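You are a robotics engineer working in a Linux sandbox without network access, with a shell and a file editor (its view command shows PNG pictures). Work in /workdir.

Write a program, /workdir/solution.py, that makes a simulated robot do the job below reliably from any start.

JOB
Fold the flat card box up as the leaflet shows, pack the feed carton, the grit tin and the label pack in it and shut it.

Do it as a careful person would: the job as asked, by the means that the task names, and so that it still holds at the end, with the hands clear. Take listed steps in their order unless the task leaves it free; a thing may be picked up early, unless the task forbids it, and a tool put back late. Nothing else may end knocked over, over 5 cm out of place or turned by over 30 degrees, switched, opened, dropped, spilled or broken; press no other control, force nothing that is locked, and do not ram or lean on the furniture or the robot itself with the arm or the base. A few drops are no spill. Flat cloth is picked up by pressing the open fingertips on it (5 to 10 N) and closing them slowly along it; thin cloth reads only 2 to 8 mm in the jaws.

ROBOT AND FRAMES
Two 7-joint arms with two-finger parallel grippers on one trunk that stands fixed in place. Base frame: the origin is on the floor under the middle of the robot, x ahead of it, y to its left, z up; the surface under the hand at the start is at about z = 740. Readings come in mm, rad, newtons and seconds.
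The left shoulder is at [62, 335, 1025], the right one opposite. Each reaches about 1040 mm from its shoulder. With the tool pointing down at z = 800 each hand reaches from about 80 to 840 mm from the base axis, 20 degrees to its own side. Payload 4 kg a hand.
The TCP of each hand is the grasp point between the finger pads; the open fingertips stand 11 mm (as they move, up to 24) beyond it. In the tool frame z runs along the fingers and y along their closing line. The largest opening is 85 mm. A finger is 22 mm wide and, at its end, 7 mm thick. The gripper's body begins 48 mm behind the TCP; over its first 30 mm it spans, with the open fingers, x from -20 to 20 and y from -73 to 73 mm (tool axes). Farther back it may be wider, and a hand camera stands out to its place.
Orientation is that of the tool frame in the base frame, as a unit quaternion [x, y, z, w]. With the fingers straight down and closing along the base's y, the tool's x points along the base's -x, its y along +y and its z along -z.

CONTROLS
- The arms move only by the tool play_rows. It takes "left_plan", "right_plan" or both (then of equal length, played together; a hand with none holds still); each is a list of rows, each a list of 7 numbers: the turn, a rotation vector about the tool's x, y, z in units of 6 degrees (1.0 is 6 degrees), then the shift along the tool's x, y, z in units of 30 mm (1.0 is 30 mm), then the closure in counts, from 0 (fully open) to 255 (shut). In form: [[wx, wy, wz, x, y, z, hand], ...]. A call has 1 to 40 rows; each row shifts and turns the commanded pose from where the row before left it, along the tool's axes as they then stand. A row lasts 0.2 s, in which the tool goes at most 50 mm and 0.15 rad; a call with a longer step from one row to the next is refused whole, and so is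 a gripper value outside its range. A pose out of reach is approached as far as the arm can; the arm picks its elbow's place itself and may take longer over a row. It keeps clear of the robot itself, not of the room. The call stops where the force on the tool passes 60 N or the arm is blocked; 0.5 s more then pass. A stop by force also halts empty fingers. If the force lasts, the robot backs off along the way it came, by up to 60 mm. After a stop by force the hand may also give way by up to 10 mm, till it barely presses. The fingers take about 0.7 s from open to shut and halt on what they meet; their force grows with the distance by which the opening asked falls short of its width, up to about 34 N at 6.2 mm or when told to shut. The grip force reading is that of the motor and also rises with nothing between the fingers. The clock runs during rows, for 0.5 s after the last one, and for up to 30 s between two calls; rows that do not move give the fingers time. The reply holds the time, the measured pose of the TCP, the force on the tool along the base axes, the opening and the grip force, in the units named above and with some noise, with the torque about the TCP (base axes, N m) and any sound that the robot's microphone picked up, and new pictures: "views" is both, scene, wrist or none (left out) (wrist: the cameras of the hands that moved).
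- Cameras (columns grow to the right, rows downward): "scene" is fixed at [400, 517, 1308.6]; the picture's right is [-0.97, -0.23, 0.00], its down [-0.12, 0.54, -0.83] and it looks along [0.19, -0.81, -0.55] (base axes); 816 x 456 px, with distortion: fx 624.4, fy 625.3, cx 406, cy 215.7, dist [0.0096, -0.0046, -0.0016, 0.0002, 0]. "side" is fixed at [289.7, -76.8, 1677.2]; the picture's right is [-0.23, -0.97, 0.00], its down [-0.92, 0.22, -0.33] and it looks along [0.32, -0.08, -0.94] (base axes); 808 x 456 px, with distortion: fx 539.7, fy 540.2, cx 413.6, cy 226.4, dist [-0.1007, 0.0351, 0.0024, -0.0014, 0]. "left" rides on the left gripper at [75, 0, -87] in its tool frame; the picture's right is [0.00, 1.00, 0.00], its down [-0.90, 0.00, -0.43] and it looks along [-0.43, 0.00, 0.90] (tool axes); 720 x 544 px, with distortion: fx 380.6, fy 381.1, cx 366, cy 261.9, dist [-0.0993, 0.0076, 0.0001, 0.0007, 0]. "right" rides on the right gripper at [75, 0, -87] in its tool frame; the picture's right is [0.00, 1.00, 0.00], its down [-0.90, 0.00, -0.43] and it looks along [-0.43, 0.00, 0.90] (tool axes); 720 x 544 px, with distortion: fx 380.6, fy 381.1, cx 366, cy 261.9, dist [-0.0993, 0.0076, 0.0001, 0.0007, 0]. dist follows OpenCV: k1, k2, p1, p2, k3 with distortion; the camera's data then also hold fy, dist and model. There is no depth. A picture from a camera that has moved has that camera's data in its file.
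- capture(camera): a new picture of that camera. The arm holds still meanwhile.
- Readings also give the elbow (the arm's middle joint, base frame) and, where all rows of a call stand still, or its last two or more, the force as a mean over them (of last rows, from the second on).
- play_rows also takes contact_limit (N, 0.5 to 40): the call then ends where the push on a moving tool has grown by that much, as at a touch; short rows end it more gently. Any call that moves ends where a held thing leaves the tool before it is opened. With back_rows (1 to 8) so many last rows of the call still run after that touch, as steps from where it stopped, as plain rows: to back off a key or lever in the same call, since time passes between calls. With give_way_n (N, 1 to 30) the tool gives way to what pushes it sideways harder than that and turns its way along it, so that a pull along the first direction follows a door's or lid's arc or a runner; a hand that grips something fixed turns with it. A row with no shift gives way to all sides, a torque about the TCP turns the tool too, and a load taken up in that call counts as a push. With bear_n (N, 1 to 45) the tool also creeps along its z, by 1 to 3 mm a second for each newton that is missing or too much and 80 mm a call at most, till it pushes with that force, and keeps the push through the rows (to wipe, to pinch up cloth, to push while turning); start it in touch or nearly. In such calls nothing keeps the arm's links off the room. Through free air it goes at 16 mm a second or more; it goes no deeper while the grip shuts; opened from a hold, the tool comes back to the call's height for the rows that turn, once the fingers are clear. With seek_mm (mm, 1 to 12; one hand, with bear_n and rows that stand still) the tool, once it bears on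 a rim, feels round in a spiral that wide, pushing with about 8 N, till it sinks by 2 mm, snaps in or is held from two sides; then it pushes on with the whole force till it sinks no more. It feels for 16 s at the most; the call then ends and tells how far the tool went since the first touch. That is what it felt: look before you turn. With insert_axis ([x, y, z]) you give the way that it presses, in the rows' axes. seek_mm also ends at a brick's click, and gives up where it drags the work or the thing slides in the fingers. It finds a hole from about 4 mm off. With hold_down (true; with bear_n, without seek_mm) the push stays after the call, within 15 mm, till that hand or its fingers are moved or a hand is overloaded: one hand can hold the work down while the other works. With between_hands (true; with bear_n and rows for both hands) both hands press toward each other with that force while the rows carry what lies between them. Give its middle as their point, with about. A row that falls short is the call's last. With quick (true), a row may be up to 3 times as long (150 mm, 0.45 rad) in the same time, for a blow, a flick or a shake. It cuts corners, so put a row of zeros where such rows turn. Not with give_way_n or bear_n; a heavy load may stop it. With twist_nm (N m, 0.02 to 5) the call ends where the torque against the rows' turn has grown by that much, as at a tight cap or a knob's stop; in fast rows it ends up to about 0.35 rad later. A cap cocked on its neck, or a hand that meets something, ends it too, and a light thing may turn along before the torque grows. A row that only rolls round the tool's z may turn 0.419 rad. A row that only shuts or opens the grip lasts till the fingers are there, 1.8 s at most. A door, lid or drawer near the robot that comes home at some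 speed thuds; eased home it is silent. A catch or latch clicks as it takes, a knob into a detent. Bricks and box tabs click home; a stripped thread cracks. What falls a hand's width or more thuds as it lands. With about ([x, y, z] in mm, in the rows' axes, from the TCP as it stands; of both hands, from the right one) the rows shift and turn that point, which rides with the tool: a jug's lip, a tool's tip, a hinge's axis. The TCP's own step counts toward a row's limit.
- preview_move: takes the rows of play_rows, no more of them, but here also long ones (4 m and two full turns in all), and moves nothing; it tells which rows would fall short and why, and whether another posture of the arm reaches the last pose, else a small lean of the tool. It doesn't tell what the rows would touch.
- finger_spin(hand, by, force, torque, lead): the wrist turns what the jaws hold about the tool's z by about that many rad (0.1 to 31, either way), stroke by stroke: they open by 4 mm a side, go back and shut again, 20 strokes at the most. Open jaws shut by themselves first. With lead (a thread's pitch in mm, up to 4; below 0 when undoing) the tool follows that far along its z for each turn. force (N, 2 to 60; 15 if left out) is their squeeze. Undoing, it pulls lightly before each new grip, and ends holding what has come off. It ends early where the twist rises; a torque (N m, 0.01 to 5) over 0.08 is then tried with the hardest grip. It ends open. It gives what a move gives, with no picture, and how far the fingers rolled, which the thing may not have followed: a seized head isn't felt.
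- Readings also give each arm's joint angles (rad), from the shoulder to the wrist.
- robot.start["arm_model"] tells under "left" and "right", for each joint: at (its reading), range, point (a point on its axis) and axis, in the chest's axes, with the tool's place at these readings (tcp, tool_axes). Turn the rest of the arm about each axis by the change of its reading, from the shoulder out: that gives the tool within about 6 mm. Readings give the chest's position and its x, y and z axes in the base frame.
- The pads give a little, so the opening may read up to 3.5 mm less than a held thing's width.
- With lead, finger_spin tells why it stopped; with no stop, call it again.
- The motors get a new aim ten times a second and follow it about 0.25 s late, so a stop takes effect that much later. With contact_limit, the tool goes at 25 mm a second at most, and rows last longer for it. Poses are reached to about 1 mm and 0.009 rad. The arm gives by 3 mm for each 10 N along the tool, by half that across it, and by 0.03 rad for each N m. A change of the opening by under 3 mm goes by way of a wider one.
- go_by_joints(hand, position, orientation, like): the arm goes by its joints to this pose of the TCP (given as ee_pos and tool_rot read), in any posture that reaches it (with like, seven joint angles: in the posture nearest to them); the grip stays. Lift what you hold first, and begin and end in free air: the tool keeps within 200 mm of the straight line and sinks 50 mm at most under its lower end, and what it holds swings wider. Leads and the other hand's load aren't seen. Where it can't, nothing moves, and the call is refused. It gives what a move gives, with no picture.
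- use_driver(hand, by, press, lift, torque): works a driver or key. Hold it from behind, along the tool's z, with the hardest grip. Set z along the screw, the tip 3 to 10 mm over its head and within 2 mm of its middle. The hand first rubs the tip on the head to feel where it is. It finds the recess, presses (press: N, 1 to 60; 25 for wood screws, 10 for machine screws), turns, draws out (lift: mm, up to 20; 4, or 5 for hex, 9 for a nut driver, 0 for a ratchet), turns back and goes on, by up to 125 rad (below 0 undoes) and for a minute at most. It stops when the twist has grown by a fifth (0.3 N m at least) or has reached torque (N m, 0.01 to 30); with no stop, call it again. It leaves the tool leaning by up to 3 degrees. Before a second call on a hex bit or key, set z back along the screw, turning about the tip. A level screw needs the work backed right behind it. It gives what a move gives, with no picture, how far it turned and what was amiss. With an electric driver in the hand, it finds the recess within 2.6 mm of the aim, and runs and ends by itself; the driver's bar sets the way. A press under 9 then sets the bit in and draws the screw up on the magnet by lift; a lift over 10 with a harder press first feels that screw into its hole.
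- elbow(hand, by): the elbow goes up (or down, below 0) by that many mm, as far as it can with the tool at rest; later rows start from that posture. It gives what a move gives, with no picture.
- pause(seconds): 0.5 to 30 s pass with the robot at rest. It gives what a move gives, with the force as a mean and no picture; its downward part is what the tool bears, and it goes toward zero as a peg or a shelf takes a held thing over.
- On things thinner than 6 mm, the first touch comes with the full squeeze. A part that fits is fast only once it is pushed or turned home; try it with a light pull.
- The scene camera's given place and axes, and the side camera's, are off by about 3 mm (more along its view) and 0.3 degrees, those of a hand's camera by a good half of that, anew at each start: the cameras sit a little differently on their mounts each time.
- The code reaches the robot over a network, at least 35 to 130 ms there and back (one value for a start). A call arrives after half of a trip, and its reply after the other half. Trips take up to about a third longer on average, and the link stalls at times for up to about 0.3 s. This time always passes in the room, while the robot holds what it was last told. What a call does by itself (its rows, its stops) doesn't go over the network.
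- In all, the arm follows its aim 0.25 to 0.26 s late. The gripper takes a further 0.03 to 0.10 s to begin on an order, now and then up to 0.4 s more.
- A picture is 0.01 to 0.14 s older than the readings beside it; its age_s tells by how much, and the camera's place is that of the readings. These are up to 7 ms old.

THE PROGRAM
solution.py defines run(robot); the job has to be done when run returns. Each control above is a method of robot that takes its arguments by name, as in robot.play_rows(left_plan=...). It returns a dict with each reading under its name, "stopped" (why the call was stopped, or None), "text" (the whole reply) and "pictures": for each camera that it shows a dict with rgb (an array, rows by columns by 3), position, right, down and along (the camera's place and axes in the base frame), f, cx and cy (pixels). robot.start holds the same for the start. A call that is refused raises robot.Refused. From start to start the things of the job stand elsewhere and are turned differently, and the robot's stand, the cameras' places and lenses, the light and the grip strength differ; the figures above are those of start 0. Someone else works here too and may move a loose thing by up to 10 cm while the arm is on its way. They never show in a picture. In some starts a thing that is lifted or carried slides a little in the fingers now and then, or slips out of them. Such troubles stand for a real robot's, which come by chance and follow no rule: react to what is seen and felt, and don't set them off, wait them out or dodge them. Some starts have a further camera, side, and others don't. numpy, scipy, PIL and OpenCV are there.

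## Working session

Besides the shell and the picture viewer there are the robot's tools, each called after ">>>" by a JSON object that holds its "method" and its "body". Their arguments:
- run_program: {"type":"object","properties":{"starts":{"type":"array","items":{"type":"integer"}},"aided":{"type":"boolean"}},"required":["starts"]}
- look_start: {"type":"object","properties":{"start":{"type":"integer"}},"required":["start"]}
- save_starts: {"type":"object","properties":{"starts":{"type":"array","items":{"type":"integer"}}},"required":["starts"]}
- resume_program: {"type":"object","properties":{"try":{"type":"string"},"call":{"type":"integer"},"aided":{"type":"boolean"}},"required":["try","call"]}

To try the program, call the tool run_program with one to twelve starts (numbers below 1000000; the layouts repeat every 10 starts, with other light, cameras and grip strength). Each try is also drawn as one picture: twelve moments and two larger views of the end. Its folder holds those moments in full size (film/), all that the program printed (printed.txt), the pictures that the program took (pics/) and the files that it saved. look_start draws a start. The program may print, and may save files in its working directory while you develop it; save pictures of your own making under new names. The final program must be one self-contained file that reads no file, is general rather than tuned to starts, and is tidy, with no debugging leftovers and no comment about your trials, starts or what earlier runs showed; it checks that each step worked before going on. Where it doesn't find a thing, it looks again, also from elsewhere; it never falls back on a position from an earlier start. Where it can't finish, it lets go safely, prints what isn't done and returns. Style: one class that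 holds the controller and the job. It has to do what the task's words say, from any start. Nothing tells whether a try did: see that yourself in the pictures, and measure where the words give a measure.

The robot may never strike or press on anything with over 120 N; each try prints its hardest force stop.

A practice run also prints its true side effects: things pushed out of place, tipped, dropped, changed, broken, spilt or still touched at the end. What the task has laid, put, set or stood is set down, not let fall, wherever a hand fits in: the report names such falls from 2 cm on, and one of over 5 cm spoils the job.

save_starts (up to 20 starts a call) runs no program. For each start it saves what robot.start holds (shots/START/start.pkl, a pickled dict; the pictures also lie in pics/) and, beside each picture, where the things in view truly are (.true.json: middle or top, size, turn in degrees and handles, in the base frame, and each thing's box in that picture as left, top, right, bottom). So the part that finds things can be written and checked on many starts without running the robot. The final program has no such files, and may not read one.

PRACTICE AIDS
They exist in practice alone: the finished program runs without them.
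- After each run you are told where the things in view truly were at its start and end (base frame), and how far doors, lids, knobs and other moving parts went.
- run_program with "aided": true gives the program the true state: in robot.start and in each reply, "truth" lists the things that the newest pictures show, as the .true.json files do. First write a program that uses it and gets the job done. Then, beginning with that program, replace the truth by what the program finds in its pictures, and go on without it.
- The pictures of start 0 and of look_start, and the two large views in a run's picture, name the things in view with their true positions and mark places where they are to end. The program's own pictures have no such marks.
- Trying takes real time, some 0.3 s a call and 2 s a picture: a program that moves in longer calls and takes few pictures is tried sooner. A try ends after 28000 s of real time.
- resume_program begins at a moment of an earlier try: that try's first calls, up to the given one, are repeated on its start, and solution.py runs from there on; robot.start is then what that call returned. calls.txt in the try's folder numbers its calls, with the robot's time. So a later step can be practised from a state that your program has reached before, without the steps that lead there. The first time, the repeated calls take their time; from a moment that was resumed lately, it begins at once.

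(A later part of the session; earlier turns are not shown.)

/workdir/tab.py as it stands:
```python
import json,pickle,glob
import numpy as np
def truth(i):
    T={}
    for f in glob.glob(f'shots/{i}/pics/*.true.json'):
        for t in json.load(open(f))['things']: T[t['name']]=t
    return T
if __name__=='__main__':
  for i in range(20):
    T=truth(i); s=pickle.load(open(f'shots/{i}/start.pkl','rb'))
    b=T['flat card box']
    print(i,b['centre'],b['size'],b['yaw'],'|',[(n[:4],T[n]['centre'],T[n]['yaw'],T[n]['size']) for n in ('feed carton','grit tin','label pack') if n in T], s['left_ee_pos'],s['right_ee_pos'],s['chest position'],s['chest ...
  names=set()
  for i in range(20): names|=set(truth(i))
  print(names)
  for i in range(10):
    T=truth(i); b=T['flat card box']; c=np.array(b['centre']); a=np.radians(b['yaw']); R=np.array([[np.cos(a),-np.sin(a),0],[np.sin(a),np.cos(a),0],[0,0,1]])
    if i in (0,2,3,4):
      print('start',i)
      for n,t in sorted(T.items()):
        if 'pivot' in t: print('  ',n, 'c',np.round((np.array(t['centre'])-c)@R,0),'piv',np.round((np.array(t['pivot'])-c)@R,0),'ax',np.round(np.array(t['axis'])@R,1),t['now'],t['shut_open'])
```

```bash
cd /workdir; cat src/e_fold.py
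```

```text
    # ------------------------------------------------------------------ ways to work card

    def make_room(self, stage, wide=False):
        """Slides the box by its near side to where the stage can be done."""
        for _ in range(1 if wide else 3):
            place = self.choose_place(stage, wide)
            if place is None:
                return
            there = {**self.state, ("box", "x"): place[0], ("box", "y"): place[1], ("box", "yaw"): place[2]}
            pose = Pose(point(-82, 0, 27), down(), Y, 34)
            hand = max(HANDS, key=lambda each: min(self.spare_reach(each, pose), self.spare_reach(each, pose, place[None])[0]))
            pose = pose._replace(camera=Y if hand == self.back else -Y)
            self.let_go()
            self.park(*HANDS)
            self.look(hand)
            self.travel(hand, shifted(pose, 40 * Z))
            self.move(hand, pose, step=15)
            self.set_gap(hand, 0)
            try:
                self.follow(hand, [self.to_base(pose._replace(gap=0), there)], step=14, carrying=True)
                self.state = there
            finally:
                self.set_gap(hand, pose.gap)
            self.look(hand)
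            self.park(*HANDS)

    @staticmethod
    def face_at(spot, out, along, camera):
        """The pose of shut fingers whose narrow side, turned away from out, has its end at the spot."""
        return Pose(spot + 11 * np.sign(camera @ out) * tool_axes(along, camera)[:, 0], along, camera)

    def lift_edge(self, hand, crease, out, width, along, camera, clear=0):
        """Raises a flat panel: the fingers press against its edge and carry it up by friction."""
        lean = turn(np.cross(Z, out), 1.8)
        edge = (crease + width * out) * [1, 1, 0]

        def at(spot):
            return self.face_at(spot, out, lean @ along, lean @ camera)

        self.travel(hand, at(edge + (6 + clear) * out + 22 * Z))
        if self.move(hand, at(edge + (6 + clear) * out + 6 * Z), contact_limit=8):
            raise Setback("something lies in the way")
        aim = edge + 5 * out + 0.5 * Z
        self.move(hand, at(edge + 6 * out + 4 * Z), at(aim), step=15)
        while self.force(hand)[2] < 2.5 and aim[2] > -4:
            aim = aim - 1.5 * Z
            self.move(hand, at(aim))
        for slack in (5, 0, 0, 0, 0):
            push, offset = self.force(hand) @ out, (self.here(hand).tip - at(edge).tip) @ out
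            if push > 13.5 or offset < -6:
                break
            aim = aim - out * min(14, 0.9 * (15 - push) + slack)
            self.move(hand, at(aim), step=4)
        offset = (self.here(hand).tip - at(edge).tip) @ out
        preload = offset - (aim - edge) @ out
        arc = [edge + (offset - width + (width - preload) * cos(a)) * out + (width - 0.4 * preload) * sin(a) * Z
               for a in (0, 1, 2, 3.5, 5, 7, 9, 12, *range(15, 56, 4))]
        self.move(hand, *map(at, arc), step=10)
        self.move(hand, at(edge + (6 + clear / 2) * out + arc[-1][2] * Z), step=10)

    def raise_panel(self, hand, panel, *how):
        """Lifts a panel's edge, unless it is seen to stand high enough for the fingers to get behind it."""
        self.look(hand, panel)
        if self.state[panel] < 40:
            self.lift_edge(hand, *how)
            self.state[panel] = 25

    def overbend(self, hand, crease, out, width, along, camera, start, top, dwell=0):
        """Pushes a raised panel over past its angle, since card springs back, and eases it back."""
        def at(angle, away=0):
            if angle <= 90:
                spot = crease + ((width - 3) * cos(angle) + 1.5 * sin(angle) + away) * out
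                spot[2] = max(3, crease[2] + width * sin(angle) - 12)
            else:
                spot = crease + (width - 10) * (cos(angle) * out + sin(angle) * Z) + 1.5 * (sin(angle) * out - cos(angle) * Z)
            return self.face_at(spot, out, along, camera)

        self.travel(hand, shifted(at(start, 10), 30 * Z), 80)
        self.move(hand, at(start, 10), *map(at, np.arange(start + 20, top, 10)), at(top), at(top), step=20)
        if dwell:
            self.note(self.robot.pause(seconds=dwell))
        self.move(hand, *map(at, np.arange(top, 49, -6)), at(50, 10), step=20)

    @staticmethod
    def jaws_at(outer, gap, lean):
        """The pose of jaws that close in the Y-Z plane, by the tip of the finger toward -Y."""
        return Pose(np.array(outer, float) + gap / 2 * ray(lean), down(lean), X, gap)

    @staticmethod
    def jaws_between(outer, inner):
        """The pose of jaws whose fingertips are at two points of a Y-Z plane."""
        span = np.array(inner, float) - outer
        return Pose(outer + span / 2, point(0, span[2], -span[1]), X, np.linalg.norm(span))

    # ------------------------------------------------------------------ folding

    def hold_floor(self, hand):
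        end = 1 if hand == self.back else -1
        if not self.holder or self.holder[0] != hand:
            self.let_go()
            self.park(*HANDS)
            self.look(hand)
            self.hold(hand, point(0, 45 * end, CARD), -45 * end, 38)

    def fold_side(self, name):
        side, out = name + " side", X if name == "far" else -X
        if name == "far":
            self.make_room("far side")
        ends = {self.front: 1, self.back: -1}
        hand = max(ends, key=lambda each: min(40, self.spare_reach(each, Pose(147 * out + 45 * ends[each] * Y, down(10 * ends[each])))))
        end, along = ends[hand], down(10 * ends[hand])
        self.hold_floor(OTHER[hand])
        self.raise_panel(hand, side, 81.5 * out + point(0, 45 * end, 1.5), out, 48.5, along, X)
        if self.state[side] < 81:
            self.overbend(hand, 81.5 * out + point(0, -10 * end, 1.5), out, 48.5, along, X,
                          max(0, self.state[side] - 25), 150, 20)
            self.state[side] = 86
            self.look(hand, side)
        if self.state[side] < 81:
            raise Setback(f"it stands at {self.state[side]:.0f} degrees only")

    def fold_ear(self, name, place):
        """Wraps an ear round the end of its side: one finger stays on the side, one sweeps the ear."""
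        ear, sign, end = f"{name} {place} ear", 1 if name == "far" else -1, 1 if place == "back" else -1
        self.make_room(place + " ears")
        if place == "front":
            hand, top = self.front, 150
            self.hold_floor(self.back)
        else:
            hand, top = self.back, 170
            self.hold_front_wall(45, 15)
        self.look(hand)

        def at(angle, gap=None, away=0):
            gap = gap or np.interp(angle, [60, 90, 135, 150, 170], [66, 54, 31, 22, 10])
            slope, half = 84 + 5 * angle / 170, angle / 2
            up, inward = point(sign * cos(slope), 0, sin(slope)), point(-sign * sin(slope), 0, cos(slope))
            middle = inward * cos(half) - end * Y * sin(half)
            radius = (gap / 2 - 1.5 * sin(half)) / cos(half) if angle < 165 else 36
            corner = point(81.5 * sign, 68.5 * end, 1.5) + 16 * up
            return Pose(corner + middle * (radius * sin(half) - 1.5 * cos(half) - 11 - away), -up, -sign * middle, gap)

        sweep = [angle for angle in (*range(0, 151, 15), 160, 170) if angle <= top]
        start, leave = at(0, away=20), at(75, away=6)._replace(gap=68)
        self.travel(hand, shifted(start, -53 * start.along))
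        self.move(hand, start, step=20)
        if self.move(hand, *map(at, sweep[:7]), contact_limit=7):
            self.move(hand, start, start, start, step=15)
            raise Setback("it catches on the wall")
        self.move(hand, *map(at, sweep[7:]), *[at(top)] * 5, step=20)
        self.move(hand, *map(at, sweep[:4:-1]), leave, shifted(leave, -63 * leave.along), step=20)
        self.state[ear] = 0.6 * (top - 13)
        self.look(hand, ear)
        if self.state[ear] < 50:
            raise Setback("it still sticks out")

    def fold_inner_wall(self):
        hand, crease = self.front, point(0, -127, 1.5)
        self.make_room("front wall")
        self.hold_floor(self.back)
        self.raise_panel(hand, "inner wall", crease, -Y, 46.5, -Z, -Y)
        self.overbend(hand, crease + 1.5 * Z, -Y, 46.5, -Z, -Y, 0, 160)
        self.state.update({"wall top": 6, "inner wall": 74})
        self.look(hand, "inner wall")
        if self.state["wall top"] + self.state["inner wall"] < 50:
            raise Setback("it lies too flat")

    def fold_front_wall(self):
        """Stands the front wall up, rolls the inner wall over the ears and locks its tabs."""
        hand = self.front
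        self.make_room("front wall")
        self.hold_floor(self.back)
        self.look(hand, "front wall")
        if self.state["front wall"] < 14:
            self.lift_edge(hand, point(0, -71.5, 1.5), -Y, 57, -Z, -Y, clear=25)
            self.state["front wall"] = 25
            self.look(hand, "front wall")
        if self.state["front wall"] < 14:
            raise Setback("it lies too flat")
        if self.state["front wall"] < 80 or self.clicks < 2:
            self.clicks = 0
            self.roll_over(hand)
            for pinch in (8, 7.5, 8.6):
                self.press_tabs(hand, pinch)
                if self.clicks >= 2:
                    break
                self.pinch_low(hand)
            self.move(hand, *[self.here(hand)._replace(gap=35)] * 3, shifted(self.here(hand), 70 * Z)._replace(gap=35))
        self.state.update(DOUBLE_WALL if self.clicks >= 2 else {"front wall": 52, "wall top": 35, "inner wall": 76})
        self.look(hand, "front wall")
        if self.state["front wall"] < 80 or self.clicks < 2:
            raise Setback("its tabs haven't clicked home")
        self.state.update(DOUBLE_WALL)
        self.locked = set(DOUBLE_WALL)

    def roll_over(self, hand):
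        """One finger stands the front wall up; the other then draws the inner wall down against it."""
        self.travel(hand, self.jaws_at((0, -160, 50), 85, 52))
        rising = [(0, -71.5 - 29 * cos(a) - 1.5 * sin(a) + a / 22.5, 1.5 + 29 * sin(a) - 1.5 * cos(a)) for a in (35, 50, 65, 80, 90)]
        self.move(hand, *[self.jaws_at(spot, 85, 52) for spot in ((0, -135, 14), (0, -118, 12))], step=30)
        self.move(hand, *[self.jaws_at(spot, 85, 52) for spot in rising], step=5)
        rolling = [self.jaws_at((0, -69, 29), gap, 52) for gap in (75, 65, 58)]
        rolling += [self.jaws_between(point(0, -69, 28), point(0, -66.5 + 29 * cos(a) + 1.5 * sin(a), 57 - 29 * sin(a) + 1.5 * cos(a)))
                    for a in (-15, 0, *range(10, 71, 10))]
        self.move(hand, *[pose for pose in rolling for _ in range(2)], step=15)
        self.move(hand, *[self.jaws_at((0, -74, 28), gap, 0) for gap in (14, 14, 8, 8, 8)])

    def pinch_low(self, hand):
        """Pinches the foot of the inner wall against the front wall."""
        self.move(hand, *[self.jaws_at((0, y, z), gap, 0) for y, z, gap in ((-76, 32, 22), (-74, 32, 30), (-74, 24, 34), (-74, 12, 34))], step=15)
        self.move(hand, *[self.jaws_at((0, -73.5, 15.4 - gap / 10), gap, 0) for gap in (28, 24, 20, 16, 12, 8, 0) for _ in range(3)])
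        self.move(hand, *[self.jaws_at((0, -74, z), 14, 0) for z in (15.4, 15.4, 15.4, 22)])

    def press_tabs(self, hand, pinch):
        """With the double wall between the jaws, leans the hand over till its palm bears on the wall's top."""
        def at(height, tilt=55, gap=14, y=-67.0):
            return Pose(point(0.2 * (tilt - 55) + 11 * cos(tilt), y, height + 11 * sin(tilt)), down(0, tilt), X, gap)

        self.move(hand, *[at(20, tilt) for tilt in (15, 30, 45, 55)], at(14))
        self.set_gap(hand, pinch)
        for height in (11, 7, 3, *range(0, -16, -2)):
            self.move(hand, at(height, gap=pinch, y=-67.5))
            if self.force(hand)[2] > 48 or self.clicks >= 2:
                break
        self.set_gap(hand, 20)
        self.move(hand, at(22, y=-68.3, gap=20), step=10)

    def hold_front_wall(self, lean, force):
        if self.holder != (self.front, force):
            self.let_go()
            self.park(*HANDS)
            self.look(self.front)
            self.hold(self.front, point(0, -64.5, WALL_TOP), lean, force)

    def hold_lid(self):
        self.make_room("wings")
        if self.holder != (self.front, 38):
            self.let_go()
            self.park(*HANDS)
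            self.look(self.front)
            self.hold(self.front, point(0, 160, CARD), 22, 38)

    def fold_wing(self, name):
        wing, out, hand = name + " wing", X if name == "far" else -X, self.back
        self.hold_lid()
        crease = 77 * out + point(0, 210, 1.5)
        self.raise_panel(hand, wing, crease, out, 41, down(-10), X)
        self.overbend(hand, crease, out, 41, down(-10), X, np.clip(self.state[wing] - 25, 0, 50), 165, 3)
        self.state[wing] = 96
        self.look(hand, wing)
        if self.state[wing] < 88:
            raise Setback(f"it stands at {self.state[wing]:.0f} degrees only")

    def fold_flap(self):
        hand, crease = self.back, point(0, 253.5, 1.5)
        self.hold_lid()
        self.raise_panel(hand, "flap", crease, Y, 41, -Z, Y)
        self.overbend(hand, crease, Y, 41, -Z, Y, 0, 116)
        self.state["flap"] = 58
        self.look(hand, "flap")
        if self.state["flap"] < 40:
            raise Setback(f"it stands at {self.state['flap']:.0f} degrees only")
```

```bash
cd /workdir; cat src/f_pack.py src/g_shut.py src/h_job.py
```

```text
    # ------------------------------------------------------------------ packing

    @staticmethod
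    def gripping(foot, heading, pitch, roll, gap):
        """The pose of jaws round a thing that lies along a heading, as low as their lean allows."""
        along = down(roll, pitch) @ np.array([heading, np.cross(Z, heading), Z])
        return Pose(foot + (1.5 + 11 * abs(sin(pitch)) + (gap / 2 + 7) * abs(sin(roll))) * Z, along, heading, gap)

    def taking(self, thing, grasp, slack):
        """The pose round a thing where it lies, with the jaws so much wider than it."""
        (origin, axes), (foot, turned) = self.frame(), self.frame(thing)
        heading = turn(Z, grasp.spin) @ turned[:, 0]
        return self.gripping((foot - origin) @ axes, heading @ axes, grasp.pitch, grasp.roll, ITEMS[thing][1] + slack)

    def putting(self, thing, grasp, slack):
        """The pose round a thing where it is let go in the box."""
        (x, y), width = SPOTS[thing], ITEMS[thing][1]
        return self.gripping(point(x, max(y, FINGER_ROOM + width / 2), CARD), X, grasp.pitch, grasp.roll / 2, width + slack)

    def choose_grasp(self, thing):
        """The most upright grasp that has room at the thing and reaches both the thing and the box."""
        is_round = thing == "grit tin"
        grasps = itertools.product(HANDS, range(0, 360, 15 if is_round else 180),
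                                   range(-20, 31, 5), [0] if is_round else range(-20, 21, 4))
        options, heights = [], {margin: self.heights(["box", *self.found - {thing}], margin) for margin in (2, 8)}
        for grasp in itertools.starmap(Grasp, grasps):
            take, put = self.taking(thing, grasp, SLACK), self.putting(thing, grasp, 0)
            spare = min(self.spare_reach(grasp.hand, shifted(pose, lift * Z)) for pose in (take, put) for lift in (0, CARRY))
            if take.camera[0] > -0.5 and spare > -8:
                across = abs(self.state[thing, "y"] - SHOULDERS[grasp.hand][1])
                awkward = abs(grasp.pitch) + 3 * abs(grasp.roll) - 15 * take.camera[0] + across / 20
                options += [(awkward - min(spare, 15) - 3 * margin, margin, grasp) for margin in heights]
        for _, margin, grasp in sorted(options):
            if self.is_clear(gripper_points(self.taking(thing, grasp, SLACK)) + 2 * Z, heights[margin]):
                return grasp
        return None

    def hover(self, thing):
        """Brings a hand over a thing, following it where it has been moved, and gives the grasp."""
        just_found = False
        for _ in range(5):
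            grasp = self.choose_grasp(thing)
            if not grasp:
                self.make_room("packing", wide=True)
            else:
                take = self.taking(thing, grasp, SLACK)
                self.park(OTHER[grasp.hand])
                view = self.view_from(grasp.hand, shifted(take, -80 * take.along), 130)
                if self.locate(thing, [view], 140) or just_found:
                    seen, just_found = self.taking(thing, grasp, SLACK), False
                    if np.linalg.norm(seen.tip - take.tip) < 12 and seen.camera @ take.camera > cos(12):
                        return grasp
                    continue
            self.find(thing)
            just_found = True
        raise Setback("no hand gets round it")

    def pick_up(self, thing, grasp):
        hand, width = grasp.hand, ITEMS[thing][1]
        take = self.taking(thing, grasp, SLACK)
        self.move(hand, shifted(take, -28 * take.along))
        if self.move(hand, take, contact_limit=5):
            if self.here(hand).tip[2] > take.tip[2] + 6:
                raise Setback("the fingers came down on something")
            self.state[thing, "z"] += self.here(hand).tip[2] - take.tip[2] + 2
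        self.move(hand, *[self.taking(thing, grasp, 4)] * 2)
        self.set_gap(hand, width - 7)
        if not width - 5 < self.reading[hand + "_finger_gap"] < width + 6:
            raise Setback("the jaws haven't got it")

    def set_down(self, thing, grasp):
        """Carries the held thing over its spot, allows for how it sits in the jaws, and lowers it till it touches."""
        hand, (origin, axes) = grasp.hand, self.frame()
        take, put = self.taking(thing, grasp, -7), self.putting(thing, grasp, -7)
        grip = put.tip[2] - CARD
        self.move(hand, shifted(take, CARRY * Z), shifted(take, CARRY * Z + (put.tip - take.tip) * [0.3, 0.3, 0]), step=25, carrying=True)
        target = put
        for _ in range(3):
            self.move(hand, shifted(target, CARRY * Z), step=25, carrying=True)
            held, heading = origin + axes @ (self.here(hand).tip - grip * Z), axes @ put.camera
            target = shifted(put, -self.seat(thing, self.view(hand), held, heading) @ axes)
            self.move(hand, shifted(target, CARRY * Z), shifted(target, 26 * Z), step=20, carrying=True)
            self.move(hand, shifted(target, -8 * Z), contact_limit=3, carrying=True)
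            if self.here(hand).tip[2] < target.tip[2] + 11:
                break
        self.place_model(thing, origin + axes @ (put.tip - grip * Z), axes @ put.camera)
        rest = shifted(self.here(hand), 0.5 * Z)._replace(gap=ITEMS[thing][1] + 10)
        self.move(hand, rest, rest, rest, shifted(rest, -28 * rest.along), step=15)

    def seat(self, thing, view, foot, heading):
        """How far the held thing sits from where it should in the jaws, as far as a view shows."""
        best, offset = 0.5, np.zeros(3)
        for slip in (0, -9, 9, -18, 18):
            self.place_model(thing, foot + slip * heading, heading)
            quality = self.fit(thing, [view], spans=(24, 12, 6, 3))
            if quality > best + 0.05:
                best, offset = quality, self.frame(thing)[0] - foot
        return offset

    def place_model(self, thing, foot, heading):
        values = *(foot - self.state["table"] * Z), np.degrees(np.arctan2(heading[1], heading[0]))
        self.state.update(zip(((thing, key) for key in ("x", "y", "z", "yaw")), values))

    def push_to_spot(self, thing, grasp):
        """Pushes a thing from where it was let go toward the front wall, with the narrow side of shut fingers."""
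        (x, y), half = SPOTS[thing], ITEMS[thing][1] / 2
        options = [(hand, Pose(point(x, y + half + 12, CARD + 7), down(0, pitch), Y if hand == self.back else -Y))
                   for pitch in (0, 10, 20) for hand in (grasp.hand, OTHER[grasp.hand])]
        hand, end = max(options, key=lambda option: min(self.spare_reach(*option), 10))
        start = shifted(end, (FINGER_ROOM + half - y + 8) * Y)
        self.park(OTHER[hand])
        self.travel(hand, shifted(start, -25 * start.along), 70)
        self.move(hand, start, end, contact_limit=6)
        self.move(hand, shifted(self.here(hand), 5 * Y), shifted(start, -60 * start.along), step=20)

    def lies_inside(self, thing):
        """Looks whether a thing lies in the box, near its spot and clear of the flap's way."""
        self.park(*HANDS)
        view, before = self.look(self.back if SPOTS[thing][1] < 0 else self.front), dict(self.state)
        origin, axes = self.frame()
        self.place_model(thing, origin + CARD * Z, axes[:, 0])
        if not self.locate(thing, [view], 85):
            self.state = before
            return False
        self.found.discard(thing)
        corners = (self.solids(thing, as_seen=False)[0] - origin) @ axes
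        return (np.abs(corners[:, 0]).max() < 74 and corners[:, 1].min() > -58
                and np.linalg.norm(corners.mean(axis=0)[:2] - SPOTS[thing]) < 12)

    def pack(self, thing):
        self.let_go()
        if self.lies_inside(thing):
            return
        grasp = self.hover(thing)
        self.pick_up(thing, grasp)
        try:
            self.set_down(thing, grasp)
        except Setback:
            if self.reading[grasp.hand + "_finger_gap"] > ITEMS[thing][1] - 5:
                self.move(grasp.hand, shifted(self.here(grasp.hand), -self.here(grasp.hand).tip[2] * Z), contact_limit=3)
            self.state[thing, "z"] = 0
            raise
        if SPOTS[thing][1] - ITEMS[thing][1] / 2 < FINGER_ROOM:
            self.push_to_spot(thing, grasp)
        if not self.lies_inside(thing):
            raise Setback("it doesn't lie at its spot")

    # ------------------------------------------------------------------ shutting

    def raise_lid(self):
        """Swings lid and back wall up by the flap, so that they stay high enough to reach under."""
        hand = self.back
        self.make_room("lid")
        self.hold_front_wall(62, 20)
        self.look(hand, "back wall", "flap")
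        start, flap = self.state["back wall"], self.state["flap"]

        def at(wall, bend, distance=19, gap=0):
            spot, normal = on_lid(wall, 0, distance, bend)
            return Pose(spot - CARD / 2 * normal, -ray(wall + bend), X, gap)

        self.travel(hand, at(start, flap, 90, 30), 150)
        self.move(hand, at(start, flap, 19, 30), step=25)
        self.set_gap(hand, 0)
        self.move(hand, *[shifted(at(wall, flap - wall / 3), ray(wall)) for wall in np.linspace(start + 5, 80, 10)], step=20)
        self.note(self.robot.pause(seconds=10))
        self.move(hand, *[at(wall, flap - wall / 3 + 0.3 * (80 - wall)) for wall in (70, 60, 45)], step=20)
        self.set_gap(hand, 30)
        self.move(hand, at(45, flap - 5, 90, 30), step=20)
        self.state["back wall"] = 34
        self.look(hand, "back wall")
        if self.state["back wall"] < 24:
            raise Setback("it lies too flat")

    @staticmethod
    def leaning_on(spot, normal, lean):
        """The pose of shut fingers that touch a surface with that edge of their tips which is nearest to it."""
        return Pose(spot + 7 * np.tanh(4 * ray(lean) @ normal) * ray(lean), down(lean))

    def swing_lid_over(self):
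        """Pushes back wall and lid over from behind, and frees the front hand."""
        self.hold_front_wall(62, 20)
        self.travel(self.back, Pose(point(0, 280, 45), down(-60)), 200)
        self.state.update({"back wall": 50, "lid": 38})
        way = ((14, 0, 60), (25, 0, 64), (35, 0, 66), (45, 0, 66), (55, 0, 65), (65, 3, 62), (75, 10, 60),
               (82, 20, 55), (86, 32, 55), (88, 45, 55), (89, 56, 55))
        self.move(self.back, *[self.leaning_on(*on_lid(wall, lid, 92), -lean) for wall, lid, lean in way], step=15)
        self.holder = None
        self.move(self.front, self.here(self.front), Pose(point(0, -72, 64), down(62)), Pose(point(0, -100, 66), down(62)), step=12)
        self.move(self.back, self.leaning_on(*on_lid(90, 63, 92), -55), step=15)

    def tuck_flap(self):
        """Takes lid and flap between the jaws, bends the flap in, and leads it down behind the front wall."""
        def on_top(lid, from_edge=18):
            return on_lid(90, lid, 133 - from_edge)[0] + 3 * Y

        def astride(lid, flap, from_edge=18, down_flap=26):
            return self.jaws_between(on_lid(90, lid, down_flap, flap)[0] + 3 * Y, on_top(lid, from_edge))

        def work(*poses):
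            self.move(self.front, *[pose for pose in poses for _ in range(2)], step=8)

        first = shifted(astride(63, 45), -3 * Y)
        self.move(self.front, Pose(point(0, -115, 90), down(50)), Pose(point(0, -90, 150), down(15), X, first.gap))
        self.move(self.front, *[shifted(first, point(0, -5, 25))] * 2, first, step=15)
        self.move(self.back, *[Pose(point(0, y, z), down(-50)) for y, z in ((10, 125), (95, 100), (92, 40))])
        self.move(self.back, self.leaning_on(point(0, 71, 40), Y, -50), step=6)
        work(*[shifted(astride(63, flap), -3 * Y) for flap in (60, 72)], *[astride(63, flap) for flap in range(84, 121, 12)])
        work(astride(66, 122), astride(69, 122), astride(72, 120, 19, 24), astride(75, 114, 20, 21), astride(78, 106, 21, 18))
        work(*[self.jaws_between(point(0, y, z), on_top(78, 22)) for y, z in ((-70, 60), (-80, 56))])
        for lid in (81, 85, 88, 90.5):
            work(self.jaws_between(point(0, -80, 56 - 1.2 * (lid - 77)), on_top(lid, 24)))
            if lid < 90 and self.force(self.front)[2] > 7:
                raise Setback("the flap has come down on the front wall")
        clear = shifted(self.here(self.front), 3 * Z)._replace(gap=65)
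        self.move(self.front, clear, clear, clear, shifted(clear, 40 * Z), step=15)
        self.move(self.back, Pose(point(0, 100, 50), down(-45)), Pose(point(0, 130, 150), down(-45)))

    def shut_lid(self):
        self.swing_lid_over()
        self.tuck_flap()
        self.park(*HANDS)
        self.state.update({"back wall": 90, "lid": 90, "flap": 90})
        self.look(self.front, "back wall+lid", "lid")
        if self.state["back wall"] + self.state["lid"] < 168:
            self.state["flap"] = 58
            raise Setback("it has sprung open")

    # ------------------------------------------------------------------ the job

    def steps(self):
        """The job's steps in their order: what each does, its method and that method's arguments."""
        steps = [("finding the box and the things", self.survey)]
        steps += [(f"folding the {name} side", self.fold_side, name) for name in ("near", "far")]
        steps += [(f"folding the {name} front ear", self.fold_ear, name, "front") for name in ("near", "far")]
        steps += [("folding the inner wall", self.fold_inner_wall), ("locking the front wall", self.fold_front_wall)]
        steps += [(f"folding the {name} back ear", self.fold_ear, name, "back") for name in ("near", "far")]
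        steps += [(f"folding the {name} wing", self.fold_wing, name) for name in ("far", "near")]
        steps += [("folding the lid's flap", self.fold_flap)]
        steps += [(f"packing the {thing}", self.pack, thing) for thing in ITEMS]
        return steps + [("raising the lid", self.raise_lid), ("shutting the lid", self.shut_lid)]

    def attempt(self, name, method, *arguments):
        """Tries a step a few times, taking the hands away after each setback."""
        for retry in range(4):
            try:
                if retry and self.ground is not None:
                    self.review()
                method(*arguments)
                return True
            except (Setback, self.robot.Refused) as setback:
                print(f"Setback in {name}: {setback}")
                self.retreat()
        return False

    def run(self):
        steps = self.steps()
        while steps and self.attempt(*steps[0]):
            steps.pop(0)
        print("Not done: " + "; ".join(step[0] for step in steps) if steps else "The box is folded, packed and shut.")


def run(robot):
    BoxPacker(robot).run()
```

```bash
cd /workdir; cat dev/harness.py dev/ed.py dev/x_drop.py; cat dev/mock.py; cat dev/tv.py; ls runs | tail -30
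```

```text
# ---------------------------------------------------------------- DEV HARNESS
import pickle, base64, zlib, time, traceback
np.set_printoptions(precision=1, suppress=True, linewidth=220)
class Spy:
    def __init__(s, r): s._r=r; s.start=r.start; s.Refused=r.Refused; s.n=0; s.truth={}; s.log=open('log.txt','w'); s.take(r.start); s.t=0
    def take(s, r):
        for t in r.get('truth') or []: s.truth[t['name']]=t
    def __getattr__(s, k):
        f=getattr(s._r,k)
        def g(**kw):
            s.n+=1; r=f(**kw); s.take(r); s.t=r.get('t',s.t)
            for l in r['text'].split('\n'):
                if l and not l.startswith(('stops so far','t:','left_','right_','chest','left joints','right joints')) and k!='capture': s.say('   !',l[:160])
            return r
        return g
    def say(s,*a): print(s.n,*a,file=s.log,flush=True)
PEEK=('set_down',)
class Dev(BoxPacker):
    def tname(s,p):
        p=p.replace('near','left' if s.mirror>0 else 'right').replace('far','right' if s.mirror>0 else 'left').replace('wing','lid wing')
        return 'flat card box '+('lid flap' if p=='flap' else p)
    def report(s,tag):
        T=s.robot.truth; S=s.state; out=''
        if 'flat card box' in T:
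            t=T['flat card box']; e=(s.frame()[0]-t['centre'])@s.frame()[1]
            out+=f" err {e[0]:.1f} {e[1]:.1f} yaw {(S['box','yaw']-t['yaw']+180)%360-180:.1f}"
        for p in PANELS:
            t=T.get(s.tname(p),{}).get('now')
            if S[p]>3 or (t or 0)>3: out+=f" {''.join(w[0] for w in p.split())}{'l' if p=='flap' else ''}={S[p]:.0f}"+(f"/{t:.0f}" if t is not None else '')
        s.robot.say(tag,np.array([S['box',k] for k in ('x','y','yaw')]),out)
    def fit(s,*a,**k):
        s.q=super().fit(*a,**k); return s.q
    def find_box(s,v,*c):
        r=super().find_box(v,*c); s.report(f"look {v['hand'][0]} {c} {r} q{s.q:.2f}"); return r
    def locate(s,thing,*a,**k):
        s.q=-1; r=super().locate(thing,*a,**k); S=s.state; t=s.robot.truth.get(thing)
        s.robot.say('locate',thing,r,f'q{s.q:.2f}',np.array([S[thing,k] for k in ('x','y','z','yaw')]),t and (t['centre'],t['yaw'],t.get('tilt')),(s.frame(thing)[0]-s.frame()[0])@s.frame()[1]); return r
    def follow(s,hand,goals,*a,**k):
        import sys
        f=sys._getframe(1)
        while f.f_code.co_name in ('move','follow','set_gap'): f=f.f_back
        try: return super().follow(hand,goals,*a,**k)
        finally:
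            if goals:
                o=[h for h in HANDS if h!=hand][0]
                s.robot.say(f"  {f.f_code.co_name} {hand[0]} tip{s.here(hand).tip} d{(s.measured(hand)[0]-goals[-1][0])@s.frame()[1]} F{s.force(hand)} g{s.reading[hand+'_finger_gap']}"+(f" oF{s.force(o)}" if s.holder and s.holder[0]==o else ''))
                if f.f_code.co_name in PEEK and s.robot.truth: s.peek(f.f_code.co_name)
    def peek(s,who):
        old=s.robot.truth; s.robot.truth={}; s.robot.capture(camera='side' if 'side' in s.robot.start['pictures'] else 'scene'); T=s.robot.truth; s.robot.truth={**old,**T}; O,A=s.frame()
        out=''
        for p in (('front wall','wall top','inner wall') if 'wall' in who or who in('press_tabs','pinch_low') else ('back wall','lid','flap') if who in('raise_lid','swing_lid_over','tuck_flap','work') else ()):
            out+=f" {p[0]}={T.get(s.tname(p),{}).get('now')}"
        for n in ['flat card box']+([] if out else list(ITEMS)):
            if n in T: out+=f" {n[:2]}{(np.array(T[n]['centre'])-O)@A} y{(T[n]['yaw']-s.state['box','yaw']+90)%180-90:.0f} t{T[n].get('tilt')}"
        s.robot.say('        truth',out)
    def choose_grasp(s,thing):
        g=super().choose_grasp(thing); s.robot.say('grasp',g); return g
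    def seat(s,*a):
        o=super().seat(*a); s.robot.say('inhand',o@s.frame()[1]); return o
    def choose_place(s,stage,wide):
        p=super().choose_place(stage,wide)
        s.robot.say('place',stage,p); return p
    def attempt(s,name,method,*a):
        d={k:v for k,v in s.__dict__.items() if k not in('robot','reading')}
        open(f'state_{s.robot.n:04d}.txt','w').write(base64.b64encode(zlib.compress(pickle.dumps((name,d)))).decode())
        s.robot.say('=====',name,f'{s.robot.t:.0f}s')
        r=super().attempt(name,method,*a); s.report('end')
        if name.startswith('finding'): s.robot.say('cal',s.state['table'],[np.array([s.state[h,i]*(1 if i<3 else 10) for i in range(6)]) for h in HANDS]); cv2.imwrite('relief.png',np.dstack([s.ground*255,np.clip(s.heights(['box',*s.found],0)*3,0,255),s.relief]).astype(np.uint8))
        return r
    def retreat(s):
        s.robot.say('RETREAT',traceback.format_exc()[-200:].split('\n')[-2]); print('  at call',s.robot.n); super().retreat()
    def steps(s):
        st=super().steps(); names=[x[0] for x in st]
        a=names.index(s.first) if getattr(s,'first',None) else 0
        b=[i for i,n in enumerate(names) if UNTIL and UNTIL in n]
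        return st[a:b[0]+1 if b else None]
def run(robot):
    d=Dev(Spy(robot))
    if STATE:
        name,dd=pickle.loads(zlib.decompress(base64.b64decode(STATE))); d.__dict__.update(dd); d.first=name
    t=time.process_time()
    w=time.time(); d.run(); print('calls',d.robot.n,'t',d.robot.t,'cpu',round(time.process_time()-t),'wall',round(time.time()-w))
def sub(f,a,b,n=1):
    f='/workdir/'+(f if '/' in f else 'src/'+f); s=open(f).read(); assert s.count(a)==n,(f,a,s.count(a)); open(f,'w').write(s.replace(a,b))
def between(f,a,b,new):
    f='/workdir/'+(f if '/' in f else 'src/'+f); s=open(f).read(); i=s.index(a); j=s.index(b,i+1) if b else len(s); open(f,'w').write(s[:i]+new+s[j:])

import random
class Dropper(Spy):
    left=None
    def play_rows(s,**kw):
        key=[k for k in kw if k.endswith('_plan')][0]; rows=kw[key]
        if s.left is not None and 'contact_limit' not in kw:
            if s.left<len(rows):
                rows=rows[:s.left+2]; rows=[r if i<s.left else r[:6]+[max(0,r[6]-50)] for i,r in enumerate(rows)]
                n=len(rows); kw[key]=rows+[[0]*6+[rows[-1][6]]]*3; s.left=None
                r=Spy.__getattr__(s,'play_rows')(**kw)
                kw[key]=[[0]*6+[rows[-1][6]+50]]*3
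                r=dict(Spy.__getattr__(s,'play_rows')(**kw)); r['stopped']='INDUCED: the held thing left the tool'; r['text']+=f"\nstopped in row {n}: the held thing left the tool"
                return r
            s.left-=len(rows)
        return Spy.__getattr__(s,'play_rows')(**kw)
class Dev2(Dev):
    def set_down(s,thing,grasp):
        s.dropped=getattr(s,'dropped',set())
        if thing not in s.dropped:
            s.dropped.add(thing); take,put=s.taking(thing,grasp,0),s.putting(thing,grasp,0)
            d=np.linalg.norm(take.tip-put.tip); spin=np.arccos(np.clip(take.camera@put.camera,-1,1))
            rows=3+int(.3*d/25)+1+int(max(.7*d/25,spin/.12))+1
            s.robot.left=random.Random(int(s.robot.t*10)).randint(2,rows-1); s.robot.say('ARMED',thing,s.robot.left,rows)
        try: super().set_down(thing,grasp)
        except Setback:
            s.robot.left=None; s.peek('x'); t=s.robot.truth.get(thing); O,A=s.frame()
            print('  DROP',thing,t and ((np.array(t['centre'])-O)@A,(t['yaw']-s.state['box','yaw']+90)%180-90,t.get('tilt')))
            raise
        s.robot.left=None
    def attempt(s,name,method,*a):
        r=super().attempt(name,method,*a)
        if not r and name.startswith('packing'): print('FAILED',name); return True
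        return r
def run(robot):
    d=Dev2(Dropper(robot))
    if STATE:
        name,dd=pickle.loads(zlib.decompress(base64.b64decode(STATE))); d.__dict__.update(dd); d.first=name
    d.run(); print('calls',d.robot.n,'t',d.robot.t)
exec(open('dev/tv.py').read())
import sys
class Refused(Exception): pass
class Fake:
    Refused=Refused
    def __init__(s,i):
        s.start=pickle.load(open(f'shots/{i}/start.pkl','rb')); s.r={k:v for k,v in s.start.items() if k!='pictures'}; s.r.update(text='',stopped=None); s.i=i; s.t=0; s.n=0; s.low={}
        s.p={h:(np.array(s.r[h+'_ee_pos'],float),Rotation.from_quat(s.r[h+'_tool_rot']).as_matrix()) for h in HANDS}
    def out(s):
        s.n+=1
        for h in HANDS: s.r[h+'_ee_pos']=s.p[h][0]; s.r[h+'_tool_rot']=Rotation.from_matrix(s.p[h][1]).as_quat()
        return dict(s.r)
    def go_by_joints(s,hand,position,orientation,like):
        s.p[hand]=np.array(position),Rotation.from_quat(orientation).as_matrix(); s.t+=4; return s.out()
    def pause(s,seconds): s.t+=seconds; return s.out()
    def play_rows(s,**k):
        for h in HANDS:
            for row in k.get(h+'_plan',[]):
                p,R_=s.p[h]; d=np.array(row[3:6])*30; w=np.radians(np.array(row[:3])*6)
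                assert np.linalg.norm(d)<=50 and np.linalg.norm(w)<=0.15
                s.p[h]=p+R_@d,R_@cv2.Rodrigues(w)[0]; s.r[h+'_finger_gap']=85.5-row[6]*0.335+(7 if s.b.holding else 0); s.t+=0.2
                wr=s.p[h][0]-310*s.p[h][1][:,2]; dist=np.linalg.norm(wr-SHOULDERS[h]); a=s.low.get(h,(999,0)); s.low[h]=(min(a[0],dist),max(a[1],dist))
        s.t+=0.6; return s.out()
    def capture(s,camera):
        s.n+=1; return {'pictures':{camera:pic([f for f in sorted(glob.glob(f'runs/049_start{s.i}/pics/00[6-9]_*.png')) if camera in f][0])}}
class M(BoxPacker):
    holding=False
    def calibrate(s,v): s.park(*HANDS)
    def view(s,h): return super().view(h) if s.ground is None else None
    def fit(s,*a,**k): return super().fit(*a,**k) if s.ground is None else 0
    def locate(s,t,v,within=None):
        if s.ground is None: return super().locate(t,v,within)
        return within!=85 or t in s.inside and (s.state.update({(t,'x'):s.placed(point(*SPOTS[t],0)[None])[0,0],(t,'y'):s.placed(point(*SPOTS[t],0)[None])[0,1]}) or True)
    def find_box(s,v,*c): return True
    def bear(s,*a): pass
    def force(s,h): return np.array([0,0,5.])+(14*sys._getframe(1).f_locals['out'] if sys._getframe(1).f_code.co_name=='lift_edge' else 0)
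    def press_tabs(s,*a): super().press_tabs(*a); s.clicks=2
    def pick_up(s,t,g):
        s.holding=True; print('     ',t,g,s.taking(t,g,0).tip); super().pick_up(t,g); s.holding=False; s.inside.add(t)
    def choose_place(s,st,w):
        t=time.time(); p=super().choose_place(st,w)
        if p is not None or s.stage_fits(st,np.array([[s.state['box',k] for k in ('x','y','yaw')]]),s.heights(s.found,4))[0]<0: print('      place',st,p,round(time.time()-t,1))
        return p
    def attempt(s,name,*a):
        s.robot.low={}; r=super().attempt(name,*a)
        w={h:np.round(v).tolist() for h,v in s.robot.low.items() if v[0]<275 or v[1]>722}
        if w: print('  ',name,w)
        return r
for i in map(int,sys.argv[1:]):
    r=Fake(i); b=M(r); r.b=b; b.inside=set(); print('layout',i); b.run(); print('   calls',r.n,'t',round(r.t))
import sys,pickle,time,json,glob,base64,zlib; sys.path.insert(0,'.')
from tab import truth
exec(''.join(open(f).read() for f in sorted(glob.glob('src/*.py'))))
np.set_printoptions(precision=1,suppress=True,linewidth=200)
class R:
    start=pickle.load(open('shots/1/start.pkl','rb'))
def new(state=None):
    b=BoxPacker(R)
    if state: b.__dict__.update(pickle.loads(zlib.decompress(base64.b64decode(open(state).read())))[1])
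    return b
def pic(f):
    p=json.load(open(f.replace('.png','.json'))); p=p.get('camera',p) if isinstance(p.get('camera'),dict) else p
    p['rgb']=cv2.imread(f)[...,::-1].copy(); return p
def view(b,f):
    p=pic(f); v=b.make_view('left' if 'left' in f else 'right',p)
    lens=np.array([[p["f"],0,p["cx"]],[0,p.get("fy",p["f"]),p["cy"]],[0,0,1]])
    v['bgr']=cv2.undistort(np.ascontiguousarray(p['rgb'][...,::-1]),lens,np.array(p['dist'],float),None,v['lens']); return v
def draw(b,v,things,im=None):
    im=v['bgr'].copy() if im is None else im
    for t in things:
        for part in b.solids(t):
            cv2.polylines(im,[cv2.convexHull(np.round(np.clip(b.project(v,part,b.state),-5000,5000)*8).astype(np.int32))],True,(255,0,255),1,cv2.LINE_AA,3)
    return im
def grey(m): return cv2.cvtColor((np.clip(m*127+128,0,255)).astype(np.uint8),cv2.COLOR_GRAY2BGR)
def picmap(run):
    calls=[int(l.split()[0]) for l in open(f'runs/{run}/calls.txt') if l.strip().endswith('capture')]
    fs=[f for f in sorted(glob.glob(f'runs/{run}/pics/*.png')) if '/000_' not in f]
    assert len(calls)==len(fs),(len(calls),len(fs))
    return dict(zip(calls,fs))
def state_before(run,call):
    return [f for f in sorted(glob.glob(f'runs/{run}/state_*.txt')) if int(f[-8:-4])<=call][-1]
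053_start0
053_start1
053_start2
053_start3
053_start4
053_start5
053_start6
053_start7
053_start8
053_start9
054_start1
054_start10
054_start12
054_start13
054_start14
054_start15
054_start16
054_start18
054_start19
054_start7
055_start20
055_start21
055_start22
055_start23
055_start24
055_start25
055_start26
055_start27
055_start28
055_start29
```

```bash
cd /workdir; grep -n -A28 "ARMED label" runs/055_start24/log.txt | cut -c1-230 | tail -5; grep -n "place packing\|grasp\|RETREAT\|locate" runs/055_start24/log.txt | cut -c1-220 | head -50; cat runs/055_start24/printed.txt | head -30
```

```text
549-468 grasp None
550-468 place packing None
551-469 locate label pack True q0.66 [ 598.1 -186.     0.    10.9] ([598.0, -186.0, 749.0], -169.0, 0) [ 86.3 -99.1   0. ]
552-469 grasp None
553-469 place packing None
4:6 locate feed carton True q1.00 [749.6 174.1   0.  -91.7] ([746.0, 172.0, 749.0], 88.0, 0) [188.4 198.7   0. ]
5:6 locate grit tin True q1.00 [785.7 -34.8   0.   -0. ] ([782.0, -36.0, 749.0], -80.0, 0) [176.6 -13.    0. ]
6:6 locate label pack True q1.00 [ 678.2 -315.4    0.    12.9] ([676.0, -314.0, 749.0], -167.0, 0) [   8.8 -262.3    0. ]
237:203 locate feed carton False q-1.00 [531.7 -83.1   3.   -0.7] ([746.0, 172.0, 749.0], 88.0, 0) [0. 0. 3.]
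238:203 grasp Grasp(hand='left', spin=180, pitch=-5, roll=0)
240:205 locate feed carton True q1.00 [746.5 170.6   0.  -91.9] ([746.0, 172.0, 749.0], 88.0, 0) [211.7 256.3   0. ]
251:215 RETREAT <run_path>.Setback: INDUCED: the held thing left the tool
259:224 locate feed carton False q0.45 [746.5 170.6   0.  -91.9] ([570.0, 22.0, 761.0], 32.0, 90) [211.7 256.3   0. ]
260:224 locate grit tin True q1.00 [782.3 -35.9   0.   -0.1] ([782.0, -36.0, 749.0], -80.0, 0) [250.   50.3   0. ]
261:224 locate label pack True q1.00 [ 675.7 -313.8    0.    12.7] ([676.0, -314.0, 749.0], -167.0, 0) [ 146.7 -228.9    0. ]
264:226 locate feed carton False q-1.00 [531.6 -82.9   3.   -0.7] ([570.0, 22.0, 761.0], 32.0, 90) [0. 0. 3.]
265:226 grasp Grasp(hand='left', spin=180, pitch=-5, roll=0)
267:228 locate feed carton False q-1.00 [746.5 170.6   0.  -91.9] ([570.0, 22.0, 761.0], 32.0, 90) [211.9 256.1   0. ]
269:230 locate feed carton False q0.51 [746.5 170.6   0.  -91.9] ([570.0, 22.0, 761.0], 32.0, 90) [211.9 256.1   0. ]
272:233 locate feed carton False q0.46 [746.5 170.6   0.  -91.9] ([570.0, 22.0, 761.0], 32.0, 90) [211.9 256.1   0. ]
275:236 locate feed carton False q0.54 [746.5 170.6   0.  -91.9] ([570.0, 22.0, 761.0], 32.0, 90) [211.9 256.1   0. ]
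278:239 locate feed carton False q0.53 [746.5 170.6   0.  -91.9] ([570.0, 22.0, 761.0], 32.0, 90) [211.9 256.1   0. ]
281:242 locate feed carton True q0.56 [ 575.7   23.3    0.  -148.2] ([570.0, 22.0, 761.0], 32.0, 90) [ 42.9 106.8   0. ]
282:242 grasp Grasp(hand='left', spin=180, pitch=0, roll=-16)
284:244 locate feed carton False q0.39 [ 575.7   23.3    0.  -148.2] ([570.0, 22.0, 761.0], 32.0, 90) [ 42.9 106.8   0. ]
289:248 RETREAT <run_path>.Setback: the jaws haven't got it
297:257 locate feed carton False q0.46 [ 575.7   23.3    0.  -148.2] ([570.0, 21.0, 761.0], 32.0, 90) [ 42.9 106.8   0. ]
298:257 locate grit tin True q1.00 [782.3 -35.9   0.   -0.1] ([782.0, -36.0, 749.0], -80.0, 0) [250.1  50.1   0. ]
299:257 locate label pack True q1.00 [ 675.6 -313.8    0.    12.7] ([676.0, -314.0, 749.0], -167.0, 0) [ 146.8 -229.1    0. ]
302:259 locate feed carton False q-1.00 [531.8 -83.4   3.   -0.7] ([570.0, 21.0, 761.0], 32.0, 90) [0. 0. 3.]
303:259 grasp Grasp(hand='left', spin=180, pitch=-15, roll=-8)
305:261 locate feed carton False q0.44 [ 575.7   23.3    0.  -148.2] ([570.0, 21.0, 761.0], 32.0, 90) [ 42.6 107.2   0. ]
307:263 locate feed carton False q0.50 [ 575.7   23.3    0.  -148.2] ([570.0, 21.0, 761.0], 32.0, 90) [ 42.6 107.2   0. ]
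310:266 locate feed carton False q0.49 [ 575.7   23.3    0.  -148.2] ([570.0, 21.0, 761.0], 32.0, 90) [ 42.6 107.2   0. ]
313:269 locate feed carton False q0.47 [ 575.7   23.3    0.  -148.2] ([570.0, 21.0, 761.0], 32.0, 90) [ 42.6 107.2   0. ]
316:272 locate feed carton False q0.52 [ 575.7   23.3    0.  -148.2] ([570.0, 21.0, 761.0], 32.0, 90) [ 42.6 107.2   0. ]
319:275 locate feed carton True q0.58 [ 575.6   22.9    0.  -147.1] ([570.0, 21.0, 761.0], 32.0, 90) [ 42.5 106.8   0. ]
320:275 grasp Grasp(hand='left', spin=180, pitch=-15, roll=-8)
322:277 locate feed carton False q0.43 [ 575.6   22.9    0.  -147.1] ([570.0, 21.0, 761.0], 32.0, 90) [ 42.5 106.8   0. ]
327:281 RETREAT <run_path>.Setback: the jaws haven't got it
335:290 locate feed carton False q0.46 [ 575.6   22.9    0.  -147.1] ([570.0, 18.0, 761.0], 32.0, 90) [ 42.5 106.8   0. ]
336:290 locate grit tin True q1.00 [782.2 -35.9   0.   -0.1] ([782.0, -36.0, 749.0], -80.0, 0) [249.9  50.5   0. ]
337:290 locate label pack True q1.00 [ 675.9 -314.     0.    12.7] ([676.0, -314.0, 749.0], -167.0, 0) [ 146.9 -228.9    0. ]
340:292 locate feed carton False q-1.00 [532.2 -86.7   3.   -0.9] ([570.0, 18.0, 761.0], 32.0, 90) [0. 0. 3.]
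341:292 grasp Grasp(hand='left', spin=180, pitch=-20, roll=-4)
343:294 locate feed carton False q0.43 [ 575.6   22.9    0.  -147.1] ([570.0, 18.0, 761.0], 32.0, 90) [ 41.6 110.3   0. ]
345:296 locate feed carton False q0.49 [ 575.6   22.9    0.  -147.1] ([570.0, 18.0, 761.0], 32.0, 90) [ 41.6 110.3   0. ]
348:299 locate feed carton False q0.49 [ 575.6   22.9    0.  -147.1] ([570.0, 18.0, 761.0], 32.0, 90) [ 41.6 110.3   0. ]
351:302 locate feed carton True q0.61 [ 567.8    8.     0.  -148.8] ([570.0, 18.0, 761.0], 32.0, 90) [34.1 95.3  0. ]
352:302 grasp None
353:302 place packing None
355:304 locate feed carton False q0.51 [ 567.8    8.     0.  -148.8] ([570.0, 18.0, 761.0], 32.0, 90) [34.1 95.3  0. ]
358:307 locate feed carton False q0.47 [ 567.8    8.     0.  -148.8] ([570.0, 18.0, 761.0], 32.0, 90) [34.1 95.3  0. ]
361:310 locate feed carton False q0.53 [ 567.8    8.     0.  -148.8] ([570.0, 18.0, 761.0], 32.0, 90) [34.1 95.3  0. ]
364:313 locate feed carton False q0.42 [ 567.8    8.     0.  -148.8] ([570.0, 18.0, 761.0], 32.0, 90) [34.1 95.3  0. ]
  DROP feed carton (array([ 37. , 105.6,  20.9]), np.float64(32.69336146124584), 90)
Setback in packing the feed carton: INDUCED: the held thing left the tool
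  at call 215
Setback in packing the feed carton: the jaws haven't got it
  at call 248
Setback in packing the feed carton: the jaws haven't got it
  at call 281
Setback in packing the feed carton: the jaws haven't got it
  at call 322
FAILED packing the feed carton
  DROP grit tin (array([59. ,  9.1, 26.9]), np.float64(-82.1928204948488), 83)
Setback in packing the grit tin: INDUCED: the held thing left the tool
  at call 339
Setback in packing the grit tin: the jaws haven't got it
  at call 376
Setback in packing the grit tin: the grit tin isn't in sight
  at call 407
Setback in packing the grit tin: the grit tin isn't in sight
  at call 438
FAILED packing the grit tin
  DROP label pack (array([ 86. , -99.2,   8.9]), np.float64(12.228142589394196), 0)
Setback in packing the label pack: INDUCED: the held thing left the tool
  at call 455
Setback in packing the label pack: no hand gets round it
  at call 472
Setback in packing the label pack: no hand gets round it
  at call 489
Setback in packing the label pack: no hand gets round it
  at call 506
FAILED packing the label pack
```

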